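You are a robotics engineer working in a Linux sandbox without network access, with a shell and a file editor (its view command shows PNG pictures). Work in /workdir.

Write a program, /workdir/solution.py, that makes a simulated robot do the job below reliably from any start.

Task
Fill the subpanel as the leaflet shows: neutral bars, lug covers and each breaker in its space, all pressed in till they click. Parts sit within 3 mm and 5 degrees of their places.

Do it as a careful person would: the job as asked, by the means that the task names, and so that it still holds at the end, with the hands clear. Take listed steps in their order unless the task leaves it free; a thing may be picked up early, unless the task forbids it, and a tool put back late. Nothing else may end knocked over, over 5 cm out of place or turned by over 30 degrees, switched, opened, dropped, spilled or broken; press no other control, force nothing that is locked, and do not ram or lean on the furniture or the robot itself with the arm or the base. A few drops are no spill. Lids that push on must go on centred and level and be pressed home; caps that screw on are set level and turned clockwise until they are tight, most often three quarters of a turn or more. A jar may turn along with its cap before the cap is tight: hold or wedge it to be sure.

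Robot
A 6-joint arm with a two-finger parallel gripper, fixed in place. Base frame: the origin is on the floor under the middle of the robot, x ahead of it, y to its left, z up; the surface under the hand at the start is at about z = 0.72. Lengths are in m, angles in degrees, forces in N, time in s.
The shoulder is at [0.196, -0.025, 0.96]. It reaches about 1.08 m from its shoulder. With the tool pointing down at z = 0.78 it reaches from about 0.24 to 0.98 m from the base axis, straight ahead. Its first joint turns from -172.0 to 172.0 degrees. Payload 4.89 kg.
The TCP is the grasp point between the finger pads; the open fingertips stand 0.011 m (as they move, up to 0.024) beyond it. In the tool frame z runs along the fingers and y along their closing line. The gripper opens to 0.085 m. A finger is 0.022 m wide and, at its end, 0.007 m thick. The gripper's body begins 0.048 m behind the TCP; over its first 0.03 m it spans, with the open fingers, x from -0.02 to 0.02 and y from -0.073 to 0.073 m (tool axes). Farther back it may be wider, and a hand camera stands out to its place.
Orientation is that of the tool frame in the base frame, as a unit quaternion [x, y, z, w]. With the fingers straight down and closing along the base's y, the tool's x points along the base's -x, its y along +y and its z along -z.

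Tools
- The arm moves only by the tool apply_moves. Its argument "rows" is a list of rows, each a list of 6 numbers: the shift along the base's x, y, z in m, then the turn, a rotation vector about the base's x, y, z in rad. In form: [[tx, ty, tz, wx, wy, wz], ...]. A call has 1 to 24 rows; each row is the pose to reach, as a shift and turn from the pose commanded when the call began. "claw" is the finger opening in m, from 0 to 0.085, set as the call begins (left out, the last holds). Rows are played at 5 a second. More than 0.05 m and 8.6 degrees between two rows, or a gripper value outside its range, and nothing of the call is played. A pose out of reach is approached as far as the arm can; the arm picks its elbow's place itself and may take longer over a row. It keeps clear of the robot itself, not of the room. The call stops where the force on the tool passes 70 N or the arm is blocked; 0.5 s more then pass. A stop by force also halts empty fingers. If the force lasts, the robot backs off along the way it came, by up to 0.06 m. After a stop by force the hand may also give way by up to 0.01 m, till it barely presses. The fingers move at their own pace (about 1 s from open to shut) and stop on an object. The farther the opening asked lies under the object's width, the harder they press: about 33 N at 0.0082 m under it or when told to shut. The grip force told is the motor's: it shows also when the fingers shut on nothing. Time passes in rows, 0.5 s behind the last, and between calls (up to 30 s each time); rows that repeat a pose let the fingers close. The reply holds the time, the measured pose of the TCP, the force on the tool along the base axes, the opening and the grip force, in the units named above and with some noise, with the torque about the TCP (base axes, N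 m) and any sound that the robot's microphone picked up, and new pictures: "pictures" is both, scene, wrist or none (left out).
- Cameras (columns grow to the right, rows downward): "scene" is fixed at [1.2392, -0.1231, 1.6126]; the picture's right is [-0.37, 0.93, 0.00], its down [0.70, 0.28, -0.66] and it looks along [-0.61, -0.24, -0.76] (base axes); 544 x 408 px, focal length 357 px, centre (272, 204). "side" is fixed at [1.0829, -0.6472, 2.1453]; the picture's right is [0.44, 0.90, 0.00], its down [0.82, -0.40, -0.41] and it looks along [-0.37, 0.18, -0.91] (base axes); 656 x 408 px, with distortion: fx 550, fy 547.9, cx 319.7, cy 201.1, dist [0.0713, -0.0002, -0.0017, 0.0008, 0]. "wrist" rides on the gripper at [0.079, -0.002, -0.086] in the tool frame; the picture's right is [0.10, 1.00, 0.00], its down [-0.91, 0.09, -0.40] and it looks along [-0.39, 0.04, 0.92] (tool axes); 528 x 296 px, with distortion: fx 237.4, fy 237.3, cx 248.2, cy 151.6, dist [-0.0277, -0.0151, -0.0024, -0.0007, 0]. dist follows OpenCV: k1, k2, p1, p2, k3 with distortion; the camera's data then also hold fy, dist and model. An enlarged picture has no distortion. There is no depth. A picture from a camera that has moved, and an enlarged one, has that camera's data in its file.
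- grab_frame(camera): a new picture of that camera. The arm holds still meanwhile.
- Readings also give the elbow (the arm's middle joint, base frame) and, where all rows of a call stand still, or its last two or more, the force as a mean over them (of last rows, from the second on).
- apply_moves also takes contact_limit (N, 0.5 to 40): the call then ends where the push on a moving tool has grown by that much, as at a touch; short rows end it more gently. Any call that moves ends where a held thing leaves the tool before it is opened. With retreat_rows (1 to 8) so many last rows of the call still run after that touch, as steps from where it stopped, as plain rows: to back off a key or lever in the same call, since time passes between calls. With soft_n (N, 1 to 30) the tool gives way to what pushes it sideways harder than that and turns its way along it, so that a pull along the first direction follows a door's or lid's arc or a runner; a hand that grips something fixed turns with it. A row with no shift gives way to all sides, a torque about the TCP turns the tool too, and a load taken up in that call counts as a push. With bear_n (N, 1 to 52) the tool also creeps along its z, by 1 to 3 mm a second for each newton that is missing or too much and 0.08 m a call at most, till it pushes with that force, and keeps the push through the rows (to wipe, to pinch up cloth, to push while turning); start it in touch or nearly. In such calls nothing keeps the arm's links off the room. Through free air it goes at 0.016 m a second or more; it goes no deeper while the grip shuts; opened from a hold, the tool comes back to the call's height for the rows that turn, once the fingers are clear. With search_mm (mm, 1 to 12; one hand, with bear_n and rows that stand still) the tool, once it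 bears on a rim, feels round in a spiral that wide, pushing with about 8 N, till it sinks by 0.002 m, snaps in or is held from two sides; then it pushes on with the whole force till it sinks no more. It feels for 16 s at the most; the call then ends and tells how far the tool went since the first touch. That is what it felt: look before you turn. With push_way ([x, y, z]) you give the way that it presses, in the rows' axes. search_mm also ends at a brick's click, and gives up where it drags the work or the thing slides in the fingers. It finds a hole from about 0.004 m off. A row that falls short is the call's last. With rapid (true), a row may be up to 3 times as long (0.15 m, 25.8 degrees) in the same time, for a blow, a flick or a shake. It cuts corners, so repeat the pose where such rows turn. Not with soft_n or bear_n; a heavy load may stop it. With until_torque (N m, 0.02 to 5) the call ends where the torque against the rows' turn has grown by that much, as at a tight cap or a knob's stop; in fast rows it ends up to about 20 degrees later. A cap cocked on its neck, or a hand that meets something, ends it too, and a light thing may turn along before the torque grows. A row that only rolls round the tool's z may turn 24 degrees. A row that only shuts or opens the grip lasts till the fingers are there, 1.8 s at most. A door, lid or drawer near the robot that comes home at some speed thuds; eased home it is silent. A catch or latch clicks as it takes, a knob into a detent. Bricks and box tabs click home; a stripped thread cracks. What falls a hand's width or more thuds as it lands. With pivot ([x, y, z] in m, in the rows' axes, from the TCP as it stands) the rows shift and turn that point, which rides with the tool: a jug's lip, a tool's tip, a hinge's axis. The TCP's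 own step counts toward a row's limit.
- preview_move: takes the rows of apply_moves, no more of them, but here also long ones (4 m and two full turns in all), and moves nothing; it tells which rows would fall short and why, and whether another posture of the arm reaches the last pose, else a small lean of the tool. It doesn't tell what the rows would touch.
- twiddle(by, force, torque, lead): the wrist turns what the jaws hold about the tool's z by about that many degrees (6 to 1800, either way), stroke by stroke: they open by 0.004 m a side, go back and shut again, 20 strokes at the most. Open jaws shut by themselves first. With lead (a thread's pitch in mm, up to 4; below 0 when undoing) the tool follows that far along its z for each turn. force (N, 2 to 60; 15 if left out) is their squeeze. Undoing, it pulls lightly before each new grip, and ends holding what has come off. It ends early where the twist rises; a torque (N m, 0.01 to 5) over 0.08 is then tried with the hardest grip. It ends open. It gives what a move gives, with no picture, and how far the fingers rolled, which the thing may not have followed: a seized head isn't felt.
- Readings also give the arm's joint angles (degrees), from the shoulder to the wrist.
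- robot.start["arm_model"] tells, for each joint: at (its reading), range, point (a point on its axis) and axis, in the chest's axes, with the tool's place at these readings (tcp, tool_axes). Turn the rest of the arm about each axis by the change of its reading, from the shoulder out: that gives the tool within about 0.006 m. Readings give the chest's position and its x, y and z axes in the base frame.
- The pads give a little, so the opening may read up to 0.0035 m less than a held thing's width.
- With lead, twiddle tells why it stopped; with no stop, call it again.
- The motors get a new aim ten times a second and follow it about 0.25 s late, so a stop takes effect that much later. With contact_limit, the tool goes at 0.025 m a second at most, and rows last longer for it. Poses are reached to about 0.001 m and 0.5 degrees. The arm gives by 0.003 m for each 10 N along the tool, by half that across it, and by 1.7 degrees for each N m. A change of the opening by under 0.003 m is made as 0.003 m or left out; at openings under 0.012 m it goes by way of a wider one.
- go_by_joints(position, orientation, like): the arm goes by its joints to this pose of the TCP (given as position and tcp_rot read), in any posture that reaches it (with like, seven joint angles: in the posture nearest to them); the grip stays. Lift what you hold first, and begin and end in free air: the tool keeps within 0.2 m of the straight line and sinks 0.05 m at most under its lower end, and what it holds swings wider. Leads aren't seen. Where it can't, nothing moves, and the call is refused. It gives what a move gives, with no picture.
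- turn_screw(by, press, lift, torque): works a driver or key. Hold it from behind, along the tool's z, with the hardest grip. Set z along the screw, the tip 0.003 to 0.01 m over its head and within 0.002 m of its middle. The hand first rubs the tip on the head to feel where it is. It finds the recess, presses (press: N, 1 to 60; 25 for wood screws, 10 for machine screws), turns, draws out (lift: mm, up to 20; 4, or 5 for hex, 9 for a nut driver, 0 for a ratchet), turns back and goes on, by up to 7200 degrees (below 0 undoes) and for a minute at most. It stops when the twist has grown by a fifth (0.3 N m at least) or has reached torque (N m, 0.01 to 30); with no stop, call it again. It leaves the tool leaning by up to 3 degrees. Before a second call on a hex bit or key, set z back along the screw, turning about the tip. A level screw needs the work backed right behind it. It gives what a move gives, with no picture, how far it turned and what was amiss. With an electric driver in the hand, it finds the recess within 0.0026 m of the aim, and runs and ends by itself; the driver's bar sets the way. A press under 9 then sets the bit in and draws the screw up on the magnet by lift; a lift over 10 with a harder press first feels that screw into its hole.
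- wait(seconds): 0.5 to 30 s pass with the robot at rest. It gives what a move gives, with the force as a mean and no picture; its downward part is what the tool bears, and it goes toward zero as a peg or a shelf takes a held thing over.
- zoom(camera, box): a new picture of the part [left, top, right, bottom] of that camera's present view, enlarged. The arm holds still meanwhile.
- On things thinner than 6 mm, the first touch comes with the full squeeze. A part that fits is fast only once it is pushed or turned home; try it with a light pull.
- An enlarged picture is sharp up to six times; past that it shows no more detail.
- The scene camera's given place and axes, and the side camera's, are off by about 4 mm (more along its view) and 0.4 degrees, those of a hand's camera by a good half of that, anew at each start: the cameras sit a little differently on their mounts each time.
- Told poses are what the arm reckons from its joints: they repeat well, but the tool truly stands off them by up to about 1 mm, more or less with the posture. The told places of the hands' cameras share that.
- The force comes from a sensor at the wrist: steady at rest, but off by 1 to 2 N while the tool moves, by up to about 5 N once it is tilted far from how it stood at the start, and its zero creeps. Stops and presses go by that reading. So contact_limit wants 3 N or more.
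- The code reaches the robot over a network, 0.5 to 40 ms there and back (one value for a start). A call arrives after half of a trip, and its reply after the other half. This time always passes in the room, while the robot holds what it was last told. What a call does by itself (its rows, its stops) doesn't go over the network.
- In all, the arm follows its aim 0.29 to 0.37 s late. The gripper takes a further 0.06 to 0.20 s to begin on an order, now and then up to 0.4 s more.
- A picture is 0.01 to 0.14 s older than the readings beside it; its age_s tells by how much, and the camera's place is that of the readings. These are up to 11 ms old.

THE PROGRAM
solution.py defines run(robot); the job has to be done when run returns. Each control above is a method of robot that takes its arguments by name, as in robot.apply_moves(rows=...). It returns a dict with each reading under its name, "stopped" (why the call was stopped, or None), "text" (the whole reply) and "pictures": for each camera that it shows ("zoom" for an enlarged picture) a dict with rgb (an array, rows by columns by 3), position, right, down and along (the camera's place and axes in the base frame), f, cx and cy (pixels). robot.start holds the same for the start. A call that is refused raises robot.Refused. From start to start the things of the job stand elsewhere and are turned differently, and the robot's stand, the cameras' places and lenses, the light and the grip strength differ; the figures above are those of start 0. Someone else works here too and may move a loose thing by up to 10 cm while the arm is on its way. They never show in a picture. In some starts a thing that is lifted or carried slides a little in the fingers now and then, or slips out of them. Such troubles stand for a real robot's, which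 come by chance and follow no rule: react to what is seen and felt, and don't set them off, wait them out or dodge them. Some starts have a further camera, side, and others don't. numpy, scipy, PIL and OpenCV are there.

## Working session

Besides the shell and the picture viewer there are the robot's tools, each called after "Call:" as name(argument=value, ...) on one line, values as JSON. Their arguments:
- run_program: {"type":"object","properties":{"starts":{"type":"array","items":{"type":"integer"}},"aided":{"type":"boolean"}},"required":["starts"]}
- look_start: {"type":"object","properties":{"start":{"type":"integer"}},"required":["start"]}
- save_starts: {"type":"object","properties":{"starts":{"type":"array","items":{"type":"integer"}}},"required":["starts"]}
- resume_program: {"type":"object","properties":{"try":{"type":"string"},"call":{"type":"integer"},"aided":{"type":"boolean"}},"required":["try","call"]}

Start 0 reads:
t: 0.0
position: [0.092, -0.5663, 1.0526]
tcp_rot: [0.0, 1.0, 0.0, 0.0]
force: [0.0, 0.0, 0.0]
moment: [0.0, 0.0, 0.0]
width: 0.0853
grip_force: 0.1
joint angles: [-100.5, 9.3, 0.0, 93.2, 102.5, 90.0, -100.4]
elbow: [0.0539, -0.0689, 1.379]
chest position: [0.0, 0.0001, 0.96]
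chest axes: [[1.0, 0.0004, 0.0], [-0.0004, 1.0, 0.0], [0.0, 0.0, 1.0]]
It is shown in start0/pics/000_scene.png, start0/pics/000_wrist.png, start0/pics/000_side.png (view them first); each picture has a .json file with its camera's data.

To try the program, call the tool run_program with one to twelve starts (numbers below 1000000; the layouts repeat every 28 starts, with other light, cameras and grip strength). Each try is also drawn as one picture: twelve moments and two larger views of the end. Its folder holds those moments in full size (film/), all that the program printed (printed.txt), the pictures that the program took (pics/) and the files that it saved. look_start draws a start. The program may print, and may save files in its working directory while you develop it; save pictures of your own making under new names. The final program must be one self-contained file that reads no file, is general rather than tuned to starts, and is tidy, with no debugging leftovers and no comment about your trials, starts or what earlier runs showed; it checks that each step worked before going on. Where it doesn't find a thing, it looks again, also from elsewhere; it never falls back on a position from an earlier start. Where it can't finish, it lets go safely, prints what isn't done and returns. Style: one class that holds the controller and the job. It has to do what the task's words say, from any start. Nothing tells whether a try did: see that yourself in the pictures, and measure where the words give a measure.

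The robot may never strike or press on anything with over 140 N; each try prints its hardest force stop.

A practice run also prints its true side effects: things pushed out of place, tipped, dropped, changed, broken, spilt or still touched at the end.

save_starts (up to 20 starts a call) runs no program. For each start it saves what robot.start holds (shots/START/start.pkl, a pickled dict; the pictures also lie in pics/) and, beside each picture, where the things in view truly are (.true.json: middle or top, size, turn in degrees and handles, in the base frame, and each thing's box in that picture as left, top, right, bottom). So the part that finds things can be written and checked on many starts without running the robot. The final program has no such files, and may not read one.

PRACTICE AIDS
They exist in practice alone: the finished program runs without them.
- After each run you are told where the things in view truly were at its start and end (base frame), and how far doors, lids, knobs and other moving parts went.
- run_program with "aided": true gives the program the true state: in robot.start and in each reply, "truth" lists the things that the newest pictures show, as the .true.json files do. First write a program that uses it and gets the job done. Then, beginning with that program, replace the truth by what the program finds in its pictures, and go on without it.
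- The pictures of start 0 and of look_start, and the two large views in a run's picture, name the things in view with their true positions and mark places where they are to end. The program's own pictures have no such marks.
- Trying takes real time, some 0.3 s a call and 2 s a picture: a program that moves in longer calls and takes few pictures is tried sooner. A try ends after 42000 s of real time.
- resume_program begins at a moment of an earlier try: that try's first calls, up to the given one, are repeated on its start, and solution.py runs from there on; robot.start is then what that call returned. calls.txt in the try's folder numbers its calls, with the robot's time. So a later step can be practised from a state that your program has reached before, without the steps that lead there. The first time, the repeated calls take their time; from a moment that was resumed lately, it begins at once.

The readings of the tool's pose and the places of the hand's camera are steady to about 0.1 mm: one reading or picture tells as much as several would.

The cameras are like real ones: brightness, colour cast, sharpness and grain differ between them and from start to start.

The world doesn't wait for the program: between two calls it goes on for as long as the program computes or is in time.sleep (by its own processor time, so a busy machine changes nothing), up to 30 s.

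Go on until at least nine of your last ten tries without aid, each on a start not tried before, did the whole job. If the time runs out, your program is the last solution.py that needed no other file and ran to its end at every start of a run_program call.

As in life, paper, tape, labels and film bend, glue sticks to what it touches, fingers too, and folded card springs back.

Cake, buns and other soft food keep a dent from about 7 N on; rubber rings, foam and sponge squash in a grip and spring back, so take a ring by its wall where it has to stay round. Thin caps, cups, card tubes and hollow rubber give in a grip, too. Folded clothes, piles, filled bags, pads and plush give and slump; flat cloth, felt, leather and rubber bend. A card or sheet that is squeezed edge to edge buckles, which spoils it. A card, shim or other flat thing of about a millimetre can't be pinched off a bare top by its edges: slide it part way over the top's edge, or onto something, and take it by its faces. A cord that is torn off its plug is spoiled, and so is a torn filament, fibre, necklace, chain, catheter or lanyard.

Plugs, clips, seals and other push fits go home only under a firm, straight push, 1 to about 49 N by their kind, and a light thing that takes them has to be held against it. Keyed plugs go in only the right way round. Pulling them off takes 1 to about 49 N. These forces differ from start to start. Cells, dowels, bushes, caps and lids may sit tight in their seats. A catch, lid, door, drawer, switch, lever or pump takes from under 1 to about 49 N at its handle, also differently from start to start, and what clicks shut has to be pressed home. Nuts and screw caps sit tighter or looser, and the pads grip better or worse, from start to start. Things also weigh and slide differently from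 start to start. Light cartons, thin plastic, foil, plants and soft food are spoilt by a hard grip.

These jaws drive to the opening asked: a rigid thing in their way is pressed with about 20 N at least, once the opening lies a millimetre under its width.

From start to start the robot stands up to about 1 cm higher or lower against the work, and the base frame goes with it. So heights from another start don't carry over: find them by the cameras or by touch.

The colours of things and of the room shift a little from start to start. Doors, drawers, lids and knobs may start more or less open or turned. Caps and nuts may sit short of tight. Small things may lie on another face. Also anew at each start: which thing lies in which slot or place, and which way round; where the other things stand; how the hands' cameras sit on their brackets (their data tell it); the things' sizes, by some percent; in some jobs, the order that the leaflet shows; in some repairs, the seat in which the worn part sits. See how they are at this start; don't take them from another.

```bash
cd /workdir && ls -laR . | head -50 && cat start0/pics/*.json; nproc; free -g; python3 --version
```

```text
.:
total 16
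drwxr-xr-x  4 agent agent 4096 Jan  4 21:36 .
drwxr-xr-x 22 root  root  4096 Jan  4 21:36 ..
drwxr-xr-x  2 agent agent 4096 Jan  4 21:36 pics
drwxr-xr-x  3 agent agent 4096 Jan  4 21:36 start0

./pics:
total 8
drwxr-xr-x 2 agent agent 4096 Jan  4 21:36 .
drwxr-xr-x 4 agent agent 4096 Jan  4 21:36 ..

./start0:
total 12
drwxr-xr-x 3 agent agent 4096 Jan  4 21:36 .
drwxr-xr-x 4 agent agent 4096 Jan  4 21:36 ..
drwxr-xr-x 2 agent agent 4096 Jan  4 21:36 pics

./start0/pics:
total 948
drwxr-xr-x 2 agent agent   4096 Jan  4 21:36 .
drwxr-xr-x 3 agent agent   4096 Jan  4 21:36 ..
-rw-r--r-- 1 agent agent    199 Jan  1  1970 000_scene.json
-rw-r--r-- 1 agent agent 357958 Jan  1  1970 000_scene.png
-rw-r--r-- 1 agent agent    273 Jan  1  1970 000_side.json
-rw-r--r-- 1 agent agent 371990 Jan  1  1970 000_side.png
-rw-r--r-- 1 agent agent    280 Jan  1  1970 000_wrist.json
-rw-r--r-- 1 agent agent 216176 Jan  1  1970 000_wrist.png
{"position": [1.2392, -0.1231, 1.6126], "right": [-0.3659, 0.9306, 0.0], "down": [0.7029, 0.2764, -0.6554], "along": [-0.6099, -0.2398, -0.7553], "f": 357.2, "cx": 272.0, "cy": 204.0, "age_s": 0.063}{"position": [1.0829, -0.6472, 2.1453], "right": [0.4391, 0.8985, 0.0], "down": [0.8185, -0.4, -0.4124], "along": [-0.3705, 0.1811, -0.911], "f": 550.0, "cx": 319.7, "cy": 201.1, "fy": 547.9, "dist": [0.0713, -0.0002, -0.0017, 0.0008, 0], "model": "radial", "age_s": 0.072}{"position": [0.0124, -0.5686, 1.1383], "right": [-0.0973, 0.9952, 0.0039], "down": [0.9135, 0.0878, 0.3971], "along": [0.3949, 0.0422, -0.9178], "f": 237.4, "cx": 248.2, "cy": 151.6, "fy": 237.3, "dist": [-0.0277, -0.0151, -0.0024, -0.0007, 0], "model": "radial", "age_s": 0.051}2
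               total        used        free      shared  buff/cache   available
Mem:               3           0           3           0           0           3
Swap:              0           0           0
Python 3.13.15
```

View /workdir/start0/pics/000_scene.png

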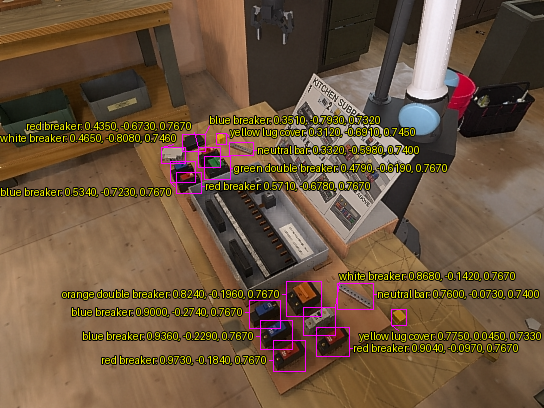

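View /workdir/start0/pics/000_wrist.png

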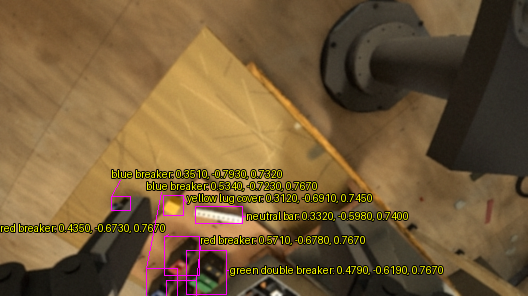

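View /workdir/start0/pics/000_side.png

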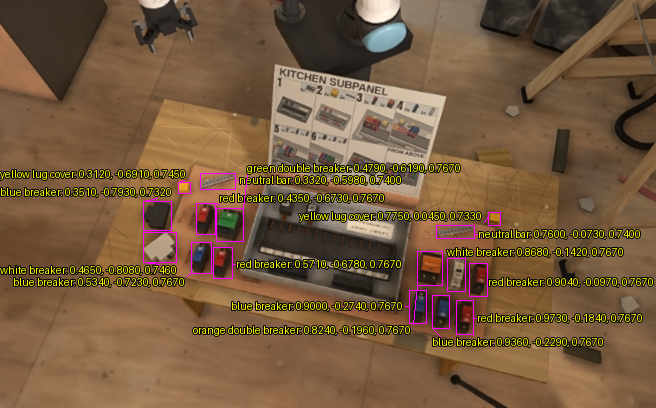

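Call:
save_starts(starts=[0,1,2,3,4,5,6,7,8,9,10,11,12,13])

```text
shots/0: start.pkl, pics/000_scene.true.json, pics/000_wrist.true.json, pics/000_side.true.json
shots/1: start.pkl, pics/000_scene.true.json, pics/000_wrist.true.json, pics/000_side.true.json
shots/2: start.pkl, pics/000_scene.true.json, pics/000_wrist.true.json, pics/000_side.true.json
shots/3: start.pkl, pics/000_scene.true.json, pics/000_wrist.true.json, pics/000_side.true.json
shots/4: start.pkl, pics/000_scene.true.json, pics/000_wrist.true.json, pics/000_side.true.json
shots/5: start.pkl, pics/000_scene.true.json, pics/000_wrist.true.json, pics/000_side.true.json
shots/6: start.pkl, pics/000_scene.true.json, pics/000_wrist.true.json, pics/000_side.true.json
shots/7: start.pkl, pics/000_scene.true.json, pics/000_wrist.true.json, pics/000_side.true.json
shots/8: start.pkl, pics/000_scene.true.json, pics/000_wrist.true.json, pics/000_side.true.json
shots/9: start.pkl, pics/000_scene.true.json, pics/000_wrist.true.json, pics/000_side.true.json
shots/10: start.pkl, pics/000_scene.true.json, pics/000_wrist.true.json, pics/000_side.true.json
shots/11: start.pkl, pics/000_scene.true.json, pics/000_wrist.true.json, pics/000_side.true.json
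shots/12: start.pkl, pics/000_scene.true.json, pics/000_wrist.true.json, pics/000_side.true.json
shots/13: start.pkl, pics/000_scene.true.json, pics/000_wrist.true.json, pics/000_side.true.json
```

```bash
cd /workdir && ls shots/0 shots/0/pics && cat shots/0/pics/000_side.true.json && python3 -c "
import pickle
d=pickle.load(open('shots/0/start.pkl','rb'))
for k,v in d.items():
    if k=='pictures':
        for c,p in v.items():
            print(c,{a:(b if a!='rgb' else b.shape) for a,b in p.items()})
    else: print(k,v)
"; pip list 2>/dev/null
```

```text
shots/0:
pics
start.pkl

shots/0/pics:
000_scene.json
000_scene.png
000_scene.true.json
000_side.json
000_side.png
000_side.true.json
000_wrist.json
000_wrist.png
000_wrist.true.json
{"time_s": 0.0, "things": [{"name": "neutral bar", "centre": [0.332, -0.598, 0.74], "size": [0.096, 0.012, 0.017], "yaw": 83.0, "tilt": 90, "foot_top_z": [0.734, 0.746], "box": [200, 173, 235, 189]}, {"name": "neutral bar", "centre": [0.76, -0.073, 0.74], "size": [0.096, 0.012, 0.017], "yaw": 75.0, "tilt": 90, "foot_top_z": [0.734, 0.746], "box": [436, 225, 474, 238]}, {"name": "yellow lug cover", "centre": [0.312, -0.691, 0.745], "size": [0.026, 0.026, 0.022], "yaw": -28.0, "tilt": 0, "foot_top_z": [0.734, 0.757], "box": [178, 182, 190, 193]}, {"name": "yellow lug cover", "centre": [0.775, 0.045, 0.733], "size": [0.026, 0.026, 0.022], "yaw": 139.0, "tilt": 90, "foot_top_z": [0.72, 0.746], "box": [488, 212, 500, 225]}, {"name": "orange double breaker", "centre": [0.824, -0.196, 0.767], "size": [0.048, 0.073, 0.066], "yaw": 51.0, "tilt": 0, "foot_top_z": [0.734, 0.8], "box": [417, 251, 442, 285]}, {"name": "red breaker", "centre": [0.571, -0.678, 0.767], "size": [0.024, 0.073, 0.066], "yaw": -129.0, "tilt": 0, "foot_top_z": [0.734, 0.8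], "box": [213, 247, 232, 278]}, {"name": "red breaker", "centre": [0.435, -0.673, 0.767], "size": [0.024, 0.073, 0.066], "yaw": -129.0, "tilt": 0, "foot_top_z": [0.734, 0.8], "box": [196, 203, 215, 234]}, {"name": "white breaker", "centre": [0.465, -0.808, 0.746], "size": [0.024, 0.073, 0.066], "yaw": -124.0, "tilt": 90, "foot_top_z": [0.734, 0.758], "box": [143, 232, 176, 262]}, {"name": "blue breaker", "centre": [0.534, -0.723, 0.767], "size": [0.024, 0.073, 0.066], "yaw": -129.0, "tilt": 0, "foot_top_z": [0.734, 0.8], "box": [191, 242, 211, 273]}, {"name": "blue breaker", "centre": [0.351, -0.793, 0.732], "size": [0.024, 0.073, 0.066], "yaw": -168.0, "tilt": 90, "foot_top_z": [0.72, 0.744], "box": [143, 201, 171, 230]}, {"name": "red breaker", "centre": [0.904, -0.097, 0.767], "size": [0.024, 0.073, 0.066], "yaw": 51.0, "tilt": 0, "foot_top_z": [0.734, 0.8], "box": [469, 263, 487, 296]}, {"name": "blue breaker", "centre": [0.9, -0.274, 0.767], "size": [0.024, 0.073, 0.066], "yaw": -129.0, "tilt": 0, "foot_top_z": [0.734, 0.8], "box": [409, 290, 426, 323]}, {"name": "white breaker", "centre": [0.868, -0.142, 0.767], "size": [0.024, 0.073, 0.066], "yaw": 51.0, "tilt": 0, "foot_top_z": [0.734, 0.8], "box": [447, 258, 465, 291]}, {"name": "red breaker", "centre": [0.973, -0.184, 0.767], "size": [0.024, 0.073, 0.066], "yaw": 51.0, "tilt": 0, "foot_top_z": [0.734, 0.8], "box": [456, 300, 473, 334]}, {"name": "blue breaker", "centre": [0.936, -0.229, 0.767], "size": [0.024, 0.073, 0.066], "yaw": 51.0, "tilt": 0, "foot_top_z": [0.734, 0.8], "box": [432, 295, 449, 328]}, {"name": "green double breaker", "centre": [0.479, -0.619, 0.767], "size": [0.048, 0.073, 0.066], "yaw": -129.0, "tilt": 0, "foot_top_z": [0.734, 0.8], "box": [216, 208, 243, 241]}]}stopped None
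text t: 0.0
position: [0.092, -0.5663, 1.0526]
tcp_rot: [0.0, 1.0, 0.0, 0.0]
force: [0.0, 0.0, 0.0]
moment: [0.0, 0.0, 0.0]
width: 0.0853
grip_force: 0.1
joint angles: [-100.5, 9.3, 0.0, 93.2, 102.5, 90.0, -100.4]
elbow: [0.0539, -0.0689, 1.379]
chest position: [0.0, 0.0001, 0.96]
chest axes: [[1.0, 0.0004, 0.0], [-0.0004, 1.0, 0.0], [0.0, 0.0, 1.0]]
t 0.0
position [0.092, -0.5663, 1.0526]
tcp_rot [0.0, 1.0, 0.0, 0.0]
force [0.0, 0.0, 0.0]
moment [0.0, 0.0, 0.0]
width 0.0853
grip_force 0.1
joint angles [-100.5, 9.3, 0.0, 93.2, 102.5, 90.0, -100.4]
elbow [0.0539, -0.0689, 1.379]
chest position [0.0, 0.0001, 0.96]
chest axes [[1.0, 0.0004, 0.0], [-0.0004, 1.0, 0.0], [0.0, 0.0, 1.0]]
scene {'position': array([ 1.2392, -0.1231,  1.6126]), 'right': array([-0.3659,  0.9306,  0.    ]), 'down': array([ 0.7029,  0.2764, -0.6554]), 'along': array([-0.6099, -0.2398, -0.7553]), 'f': 357.2, 'cx': 272.0, 'cy': 204.0, 'age_s': 0.063, 'rgb': (408, 544, 3)}
wrist {'position': array([ 0.0124, -0.5686,  1.1383]), 'right': array([-0.0973,  0.9952,  0.0039]), 'down': array([0.9135, 0.0878, 0.3971]), 'along': array([ 0.3949,  0.0422, -0.9178]), 'f': 237.4, 'cx': 248.2, 'cy': 151.6, 'fy': 237.3, 'dist': array([-0.0277, -0.0151, -0.0024, -0.0007,  0.    ]), 'model': 'radial', 'age_s': 0.051, 'rgb': (296, 528, 3)}
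side {'position': array([ 1.0829, -0.6472,  2.1453]), 'right': array([0.4391, 0.8985, 0.    ]), 'down': array([ 0.8185, -0.4   , -0.4124]), 'along': array([-0.3705,  0.1811, -0.911 ]), 'f': 550.0, 'cx': 319.7, 'cy': 201.1, 'fy': 547.9, 'dist': array([ 0.0713, -0.0002, -0.0017,  0.0008,  0.    ]), 'model': 'radial', 'age_s': 0.072, 'rgb': (408, 656, 3)}
arm_model {'at': [-100.46, 9.31, 0.0, 93.19, 102.47, 89.99, -100.43], 'range': [[-170.0, 170.0], [-95.0, 112.0], [0.0, 0.0], [2.0, 164.0], [-66.0, 273.0], [-170.0, 170.0], [-175.0, 175.0]], 'point': [[0.06, 0.0, 0.0], [0.1957, -0.0251, 0.0], [0.1957, -0.0251, 0.0], [0.0544, -0.0689, 0.4194], [-0.0151, -0.4452, 0.3346], [0.1098, -0.4683, 0.3346], [0.0917, -0.5665, 0.2345]], 'axis': [[0.0, 0.0, 1.0], [0.9834, -0.1815, 0.0], [0.0, 0.0, 0.0], [0.9834, -0.1815, 0.0], [-0.9834, 0.1815, 0.0], [0.1815, 0.9834, 0.0006], [0.0002, 0.0006, -1.0]], 'slides': [False, False, False, False, False, False, False], 'tcp': [0.0917, -0.5665, 0.0924], 'tool_axes': [[-1.0, 0.0005, -0.0002], [0.0005, 1.0, 0.0006], [0.0002, 0.0006, -1.0]]}
```

Call:
save_starts(starts=[14,15,16,17,18,19,20,21,22,23,24,25,26,27])

```text
shots/14: start.pkl, pics/000_scene.true.json, pics/000_wrist.true.json, pics/000_side.true.json
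shots/15: start.pkl, pics/000_scene.true.json, pics/000_wrist.true.json, pics/000_side.true.json
shots/16: start.pkl, pics/000_scene.true.json, pics/000_wrist.true.json, pics/000_side.true.json
shots/17: start.pkl, pics/000_scene.true.json, pics/000_wrist.true.json, pics/000_side.true.json
shots/18: start.pkl, pics/000_scene.true.json, pics/000_wrist.true.json, pics/000_side.true.json
shots/19: start.pkl, pics/000_scene.true.json, pics/000_wrist.true.json, pics/000_side.true.json
shots/20: start.pkl, pics/000_scene.true.json, pics/000_wrist.true.json, pics/000_side.true.json
shots/21: start.pkl, pics/000_scene.true.json, pics/000_wrist.true.json, pics/000_side.true.json
shots/22: start.pkl, pics/000_scene.true.json, pics/000_wrist.true.json, pics/000_side.true.json
shots/23: start.pkl, pics/000_scene.true.json, pics/000_wrist.true.json, pics/000_side.true.json
shots/24: start.pkl, pics/000_scene.true.json, pics/000_wrist.true.json, pics/000_side.true.json
shots/25: start.pkl, pics/000_scene.true.json, pics/000_wrist.true.json, pics/000_side.true.json
shots/26: start.pkl, pics/000_scene.true.json, pics/000_wrist.true.json, pics/000_side.true.json
shots/27: start.pkl, pics/000_scene.true.json, pics/000_wrist.true.json, pics/000_side.true.json
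```

```bash
cd /workdir && mkdir -p view && cat > /tmp/a.py <<'E'
import pickle,json,numpy as np,cv2
for cam in ['scene','side']:
  for g in range(0,28,12):
    ims=[]
    for s in range(g,min(28,g+12)):
        d=pickle.load(open(f'shots/{s}/start.pkl','rb'))
        p=d['pictures'].get(cam)
        im=np.zeros((408,656,3),np.uint8)
        if p is not None:
            r=p['rgb']; im[:r.shape[0],:r.shape[1]]=r[:408,:656]
        cv2.putText(im,str(s),(5,25),0,0.8,(255,255,0),2)
        ims.append(im)
    while len(ims)%3: ims.append(np.zeros_like(ims[0]))
    M=np.vstack([np.hstack(ims[i:i+3]) for i in range(0,len(ims),3)])
    cv2.imwrite(f'view/{cam}_{g}.jpg',M[...,::-1],[1,92])
for s in range(28):
    d=pickle.load(open(f'shots/{s}/start.pkl','rb'))
    print(s,d['position'],d['tcp_rot'],d['chest position'],{c:(p['rgb'].shape[:2],p['f'],np.round(p['position'],2).tolist(),'dist' in p) for c,p in d['pictures'].items()})
E
python3 /tmp/a.py; python3 -c "
import numpy,scipy,cv2,PIL;print(numpy.__version__,scipy.__version__,cv2.__version__,PIL.__version__)"; python3 -c "import torch"; python3 -c "import sklearn";python3 -c "import matplotlib"; which gcc g++
```

```text
0 [0.092, -0.5663, 1.0526] [0.0, 1.0, 0.0, 0.0] [0.0, 0.0001, 0.96] {'scene': ((408, 544), 357.2, [1.24, -0.12, 1.61], False), 'wrist': ((296, 528), 237.4, [0.01, -0.57, 1.14], True), 'side': ((408, 656), 550.0, [1.08, -0.65, 2.15], True)}
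1 [0.4015, -0.3767, 1.0622] [0.0, 1.0, -0.001, 0.0] [0.0, 0.0002, 0.9598] {'scene': ((408, 544), 395.3, [0.35, -1.24, 1.64], False), 'wrist': ((296, 528), 163.4, [0.32, -0.37, 1.14], True), 'side': ((408, 656), 486.1, [0.77, -0.73, 1.86], True)}
2 [0.3531, -0.3364, 1.0639] [-0.001, 1.0, 0.0, -0.001] [-0.0, 0.0, 0.9601] {'scene': ((408, 544), 366.7, [0.33, -1.2, 1.73], False), 'wrist': ((296, 528), 152.2, [0.28, -0.34, 1.15], True), 'side': ((408, 656), 512.3, [0.66, -0.72, 1.89], True)}
3 [0.6325, -0.1051, 1.0294] [-0.001, 1.0, 0.0, 0.0] [-0.0001, 0.0001, 0.9598] {'scene': ((408, 544), 442.8, [0.58, -1.09, 1.71], False), 'wrist': ((296, 528), 164.5, [0.55, -0.1, 1.11], True), 'side': ((408, 656), 491.7, [0.81, -0.53, 1.94], True)}
4 [0.5547, -0.0766, 1.0031] [0.001, 1.0, 0.0, 0.0] [0.0002, 0.0002, 0.9601] {'scene': ((408, 544), 444.0, [1.28, 0.06, 1.43], False), 'wrist': ((296, 528), 159.5, [0.48, -0.07, 1.09], True), 'side': ((408, 656), 518.7, [0.89, -0.43, 1.83], True)}
5 [0.3339, -0.3463, 1.0875] [-0.001, 1.0, 0.0, -0.001] [0.0001, 0.0002, 0.9599] {'scene': ((408, 544), 467.4, [1.09, -0.25, 1.69], False), 'wrist': ((296, 528), 176.2, [0.25, -0.34, 1.17], True), 'side': ((408, 656), 392.6, [0.65, -0.65, 1.86], True)}
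6 [0.2301, -0.5456, 1.0181] [0.0, 1.0, 0.0, 0.0] [-0.0001, 0.0002, 0.96] {'scene': ((408, 544), 395.2, [1.18, -0.27, 1.69], False), 'wrist': ((296, 528), 152.1, [0.15, -0.55, 1.1], True), 'side': ((408, 656), 501.8, [0.69, -0.84, 1.91], True)}
7 [0.3519, -0.3215, 0.9983] [0.001, 1.0, 0.001, -0.001] [-0.0001, -0.0001, 0.96] {'scene': ((408, 544), 428.5, [1.12, -0.26, 1.72], False), 'wrist': ((296, 528), 181.4, [0.27, -0.32, 1.08], True), 'side': ((408, 656), 561.0, [0.81, -0.76, 2.18], True)}
8 [0.3858, -0.4457, 1.0098] [-0.001, 1.0, 0.0, 0.0] [0.0002, -0.0, 0.9599] {'scene': ((408, 544), 474.7, [0.71, -1.28, 1.47], False), 'wrist': ((296, 528), 184.2, [0.31, -0.45, 1.1], True), 'side': ((408, 656), 493.0, [0.8, -0.49, 1.92], True)}
9 [0.4319, -0.4232, 1.0329] [0.0, 1.0, 0.0, 0.0] [-0.0001, 0.0001, 0.96] {'scene': ((408, 544), 438.2, [1.13, -0.18, 1.71], False), 'wrist': ((296, 528), 188.7, [0.35, -0.43, 1.12], True), 'side': ((408, 656), 400.2, [0.57, -0.75, 1.89], True)}
10 [0.4352, -0.3528, 1.0284] [0.0, 1.0, 0.001, 0.001] [0.0, -0.0, 0.96] {'scene': ((408, 544), 486.4, [1.4, -0.21, 1.53], False), 'wrist': ((296, 528), 177.1, [0.36, -0.36, 1.11], True), 'side': ((408, 656), 551.7, [0.84, -0.65, 1.9], True)}
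11 [0.5511, -0.2385, 1.0511] [0.0, 1.0, 0.0, 0.0] [0.0, 0.0, 0.9601] {'scene': ((408, 544), 441.5, [1.19, -0.4, 1.5], False), 'wrist': ((296, 528), 145.2, [0.47, -0.24, 1.14], True), 'side': ((408, 656), 481.3, [0.65, -0.7, 1.81], True)}
12 [0.2991, -0.415, 1.0323] [0.001, 1.0, 0.0, 0.0] [0.0001, 0.0, 0.9599] {'scene': ((408, 544), 556.2, [0.13, -1.53, 1.83], False), 'wrist': ((296, 528), 200.4, [0.22, -0.41, 1.11], True), 'side': ((408, 656), 451.4, [0.62, -0.87, 1.9], True)}
13 [0.5245, -0.3642, 1.0089] [0.0, 1.0, 0.0, 0.0] [-0.0, -0.0, 0.9599] {'scene': ((408, 544), 560.5, [1.59, -0.3, 1.77], False), 'wrist': ((296, 528), 201.3, [0.44, -0.36, 1.09], True), 'side': ((408, 656), 549.4, [0.72, -0.59, 1.89], True)}
14 [0.4764, -0.2083, 1.0722] [0.0, 1.0, -0.001, 0.0] [0.0, 0.0001, 0.9601] {'scene': ((408, 544), 386.5, [0.36, -1.13, 1.7], False), 'wrist': ((296, 528), 211.4, [0.4, -0.21, 1.16], True), 'side': ((408, 656), 354.7, [0.73, -0.51, 1.87], True)}
15 [0.4831, -0.2867, 1.026] [-0.001, 1.0, -0.001, 0.0] [-0.0, -0.0001, 0.96] {'scene': ((408, 544), 560.5, [1.51, -0.23, 1.77], False), 'wrist': ((296, 528), 148.8, [0.4, -0.29, 1.11], True), 'side': ((408, 656), 539.1, [0.66, -0.86, 2.16], True)}
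16 [0.1374, -0.6204, 1.0415] [0.0, 1.0, 0.0, 0.0] [-0.0001, 0.0002, 0.96] {'scene': ((408, 544), 420.2, [0.4, -1.34, 1.43], False), 'wrist': ((296, 528), 182.7, [0.06, -0.62, 1.12], True), 'side': ((408, 656), 350.5, [0.43, -0.55, 1.84], True)}
17 [0.3251, -0.3046, 1.0809] [0.0, 1.0, -0.001, 0.0] [-0.0001, -0.0001, 0.96] {'scene': ((408, 544), 374.7, [1.21, -0.42, 1.73], False), 'wrist': ((296, 528), 185.7, [0.25, -0.3, 1.17], True), 'side': ((408, 656), 510.0, [0.82, -0.91, 2.17], True)}
18 [-0.1266, -0.7656, 1.0275] [0.0, 1.0, 0.0, 0.0] [0.0, 0.0001, 0.9601] {'scene': ((408, 544), 560.5, [0.32, -1.65, 1.87], False), 'wrist': ((296, 528), 170.5, [-0.21, -0.76, 1.11], True), 'side': ((408, 656), 495.8, [0.67, -0.81, 1.95], True)}
19 [0.0723, -0.5264, 1.0452] [0.001, 1.0, 0.0, 0.0] [0.0001, -0.0001, 0.96] {'scene': ((408, 544), 431.1, [0.38, -1.22, 1.62], False), 'wrist': ((296, 528), 181.2, [-0.01, -0.53, 1.13], True), 'side': ((408, 656), 513.4, [0.58, -0.61, 1.9], True)}
20 [0.0748, -0.5067, 1.0416] [0.001, 1.0, 0.0, 0.0] [-0.0001, 0.0001, 0.9598] {'scene': ((408, 544), 405.3, [1.09, -0.22, 1.73], False), 'wrist': ((296, 528), 146.0, [-0.01, -0.5, 1.12], True), 'side': ((408, 656), 470.9, [0.68, -0.76, 1.91], True)}
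21 [0.5593, 0.0349, 1.0838] [-0.001, 1.0, 0.0, 0.0] [-0.0, 0.0, 0.9598] {'scene': ((408, 544), 517.4, [0.52, -1.37, 1.79], False), 'wrist': ((296, 528), 176.1, [0.48, 0.04, 1.17], True), 'side': ((408, 656), 456.8, [0.9, -0.49, 1.85], True)}
22 [0.1777, -0.5314, 0.992] [0.001, 1.0, 0.0, 0.0] [-0.0001, 0.0, 0.96] {'scene': ((408, 544), 416.9, [0.38, -1.23, 1.58], False), 'wrist': ((296, 528), 198.5, [0.1, -0.53, 1.07], True), 'side': ((408, 656), 544.5, [0.93, -0.7, 2.19], True)}
23 [-0.0025, -0.5986, 1.0138] [0.0, 1.0, 0.0, 0.0] [-0.0, 0.0001, 0.9599] {'scene': ((408, 544), 560.5, [1.35, -0.7, 1.85], False), 'wrist': ((296, 528), 177.5, [-0.08, -0.6, 1.1], True), 'side': ((408, 656), 512.4, [0.55, -0.84, 1.86], True)}
24 [0.4172, -0.3573, 1.0117] [0.0, 1.0, 0.0, 0.001] [-0.0001, -0.0, 0.9599] {'scene': ((408, 544), 467.1, [1.21, -0.43, 1.71], False), 'wrist': ((296, 528), 200.2, [0.34, -0.36, 1.09], True), 'side': ((408, 656), 421.4, [0.6, -0.6, 1.98], True)}
25 [0.3975, -0.3949, 0.9959] [0.0, 1.0, 0.0, -0.001] [-0.0002, 0.0001, 0.9598] {'scene': ((408, 544), 446.1, [0.67, -1.28, 1.46], False), 'wrist': ((296, 528), 179.9, [0.32, -0.39, 1.08], True), 'side': ((408, 656), 561.0, [0.85, -0.6, 1.87], True)}
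26 [0.2804, -0.3469, 1.0796] [0.002, 1.0, 0.0, -0.001] [-0.0001, -0.0002, 0.9599] {'scene': ((408, 544), 362.4, [0.55, -0.99, 1.73], False), 'wrist': ((296, 528), 199.1, [0.2, -0.35, 1.17], True), 'side': ((408, 656), 555.5, [1.11, -0.46, 2.21], True)}
27 [0.4412, -0.1724, 1.0128] [0.0, 1.0, -0.001, 0.0] [-0.0001, -0.0002, 0.9599] {'scene': ((408, 544), 560.5, [1.67, -0.37, 1.65], False), 'wrist': ((296, 528), 165.4, [0.36, -0.17, 1.1], True), 'side': ((408, 656), 481.8, [0.81, -0.52, 1.86], True)}
2.3.5 1.16.1 4.12.0 12.3.0Traceback (most recent call last):
  File "<string>", line 1, in <module>
    import torch
ModuleNotFoundError: No module named 'torch'
Traceback (most recent call last):
  File "<string>", line 1, in <module>
    import sklearn
ModuleNotFoundError: No module named 'sklearn'
Traceback (most recent call last):
  File "<string>", line 1, in <module>
    import matplotlib
ModuleNotFoundError: No module named 'matplotlib'
which: no gcc in (/usr/local/sbin:/usr/local/bin:/usr/sbin:/usr/bin:/sbin:/bin)
which: no g++ in (/usr/local/sbin:/usr/local/bin:/usr/sbin:/usr/bin:/sbin:/bin)
```

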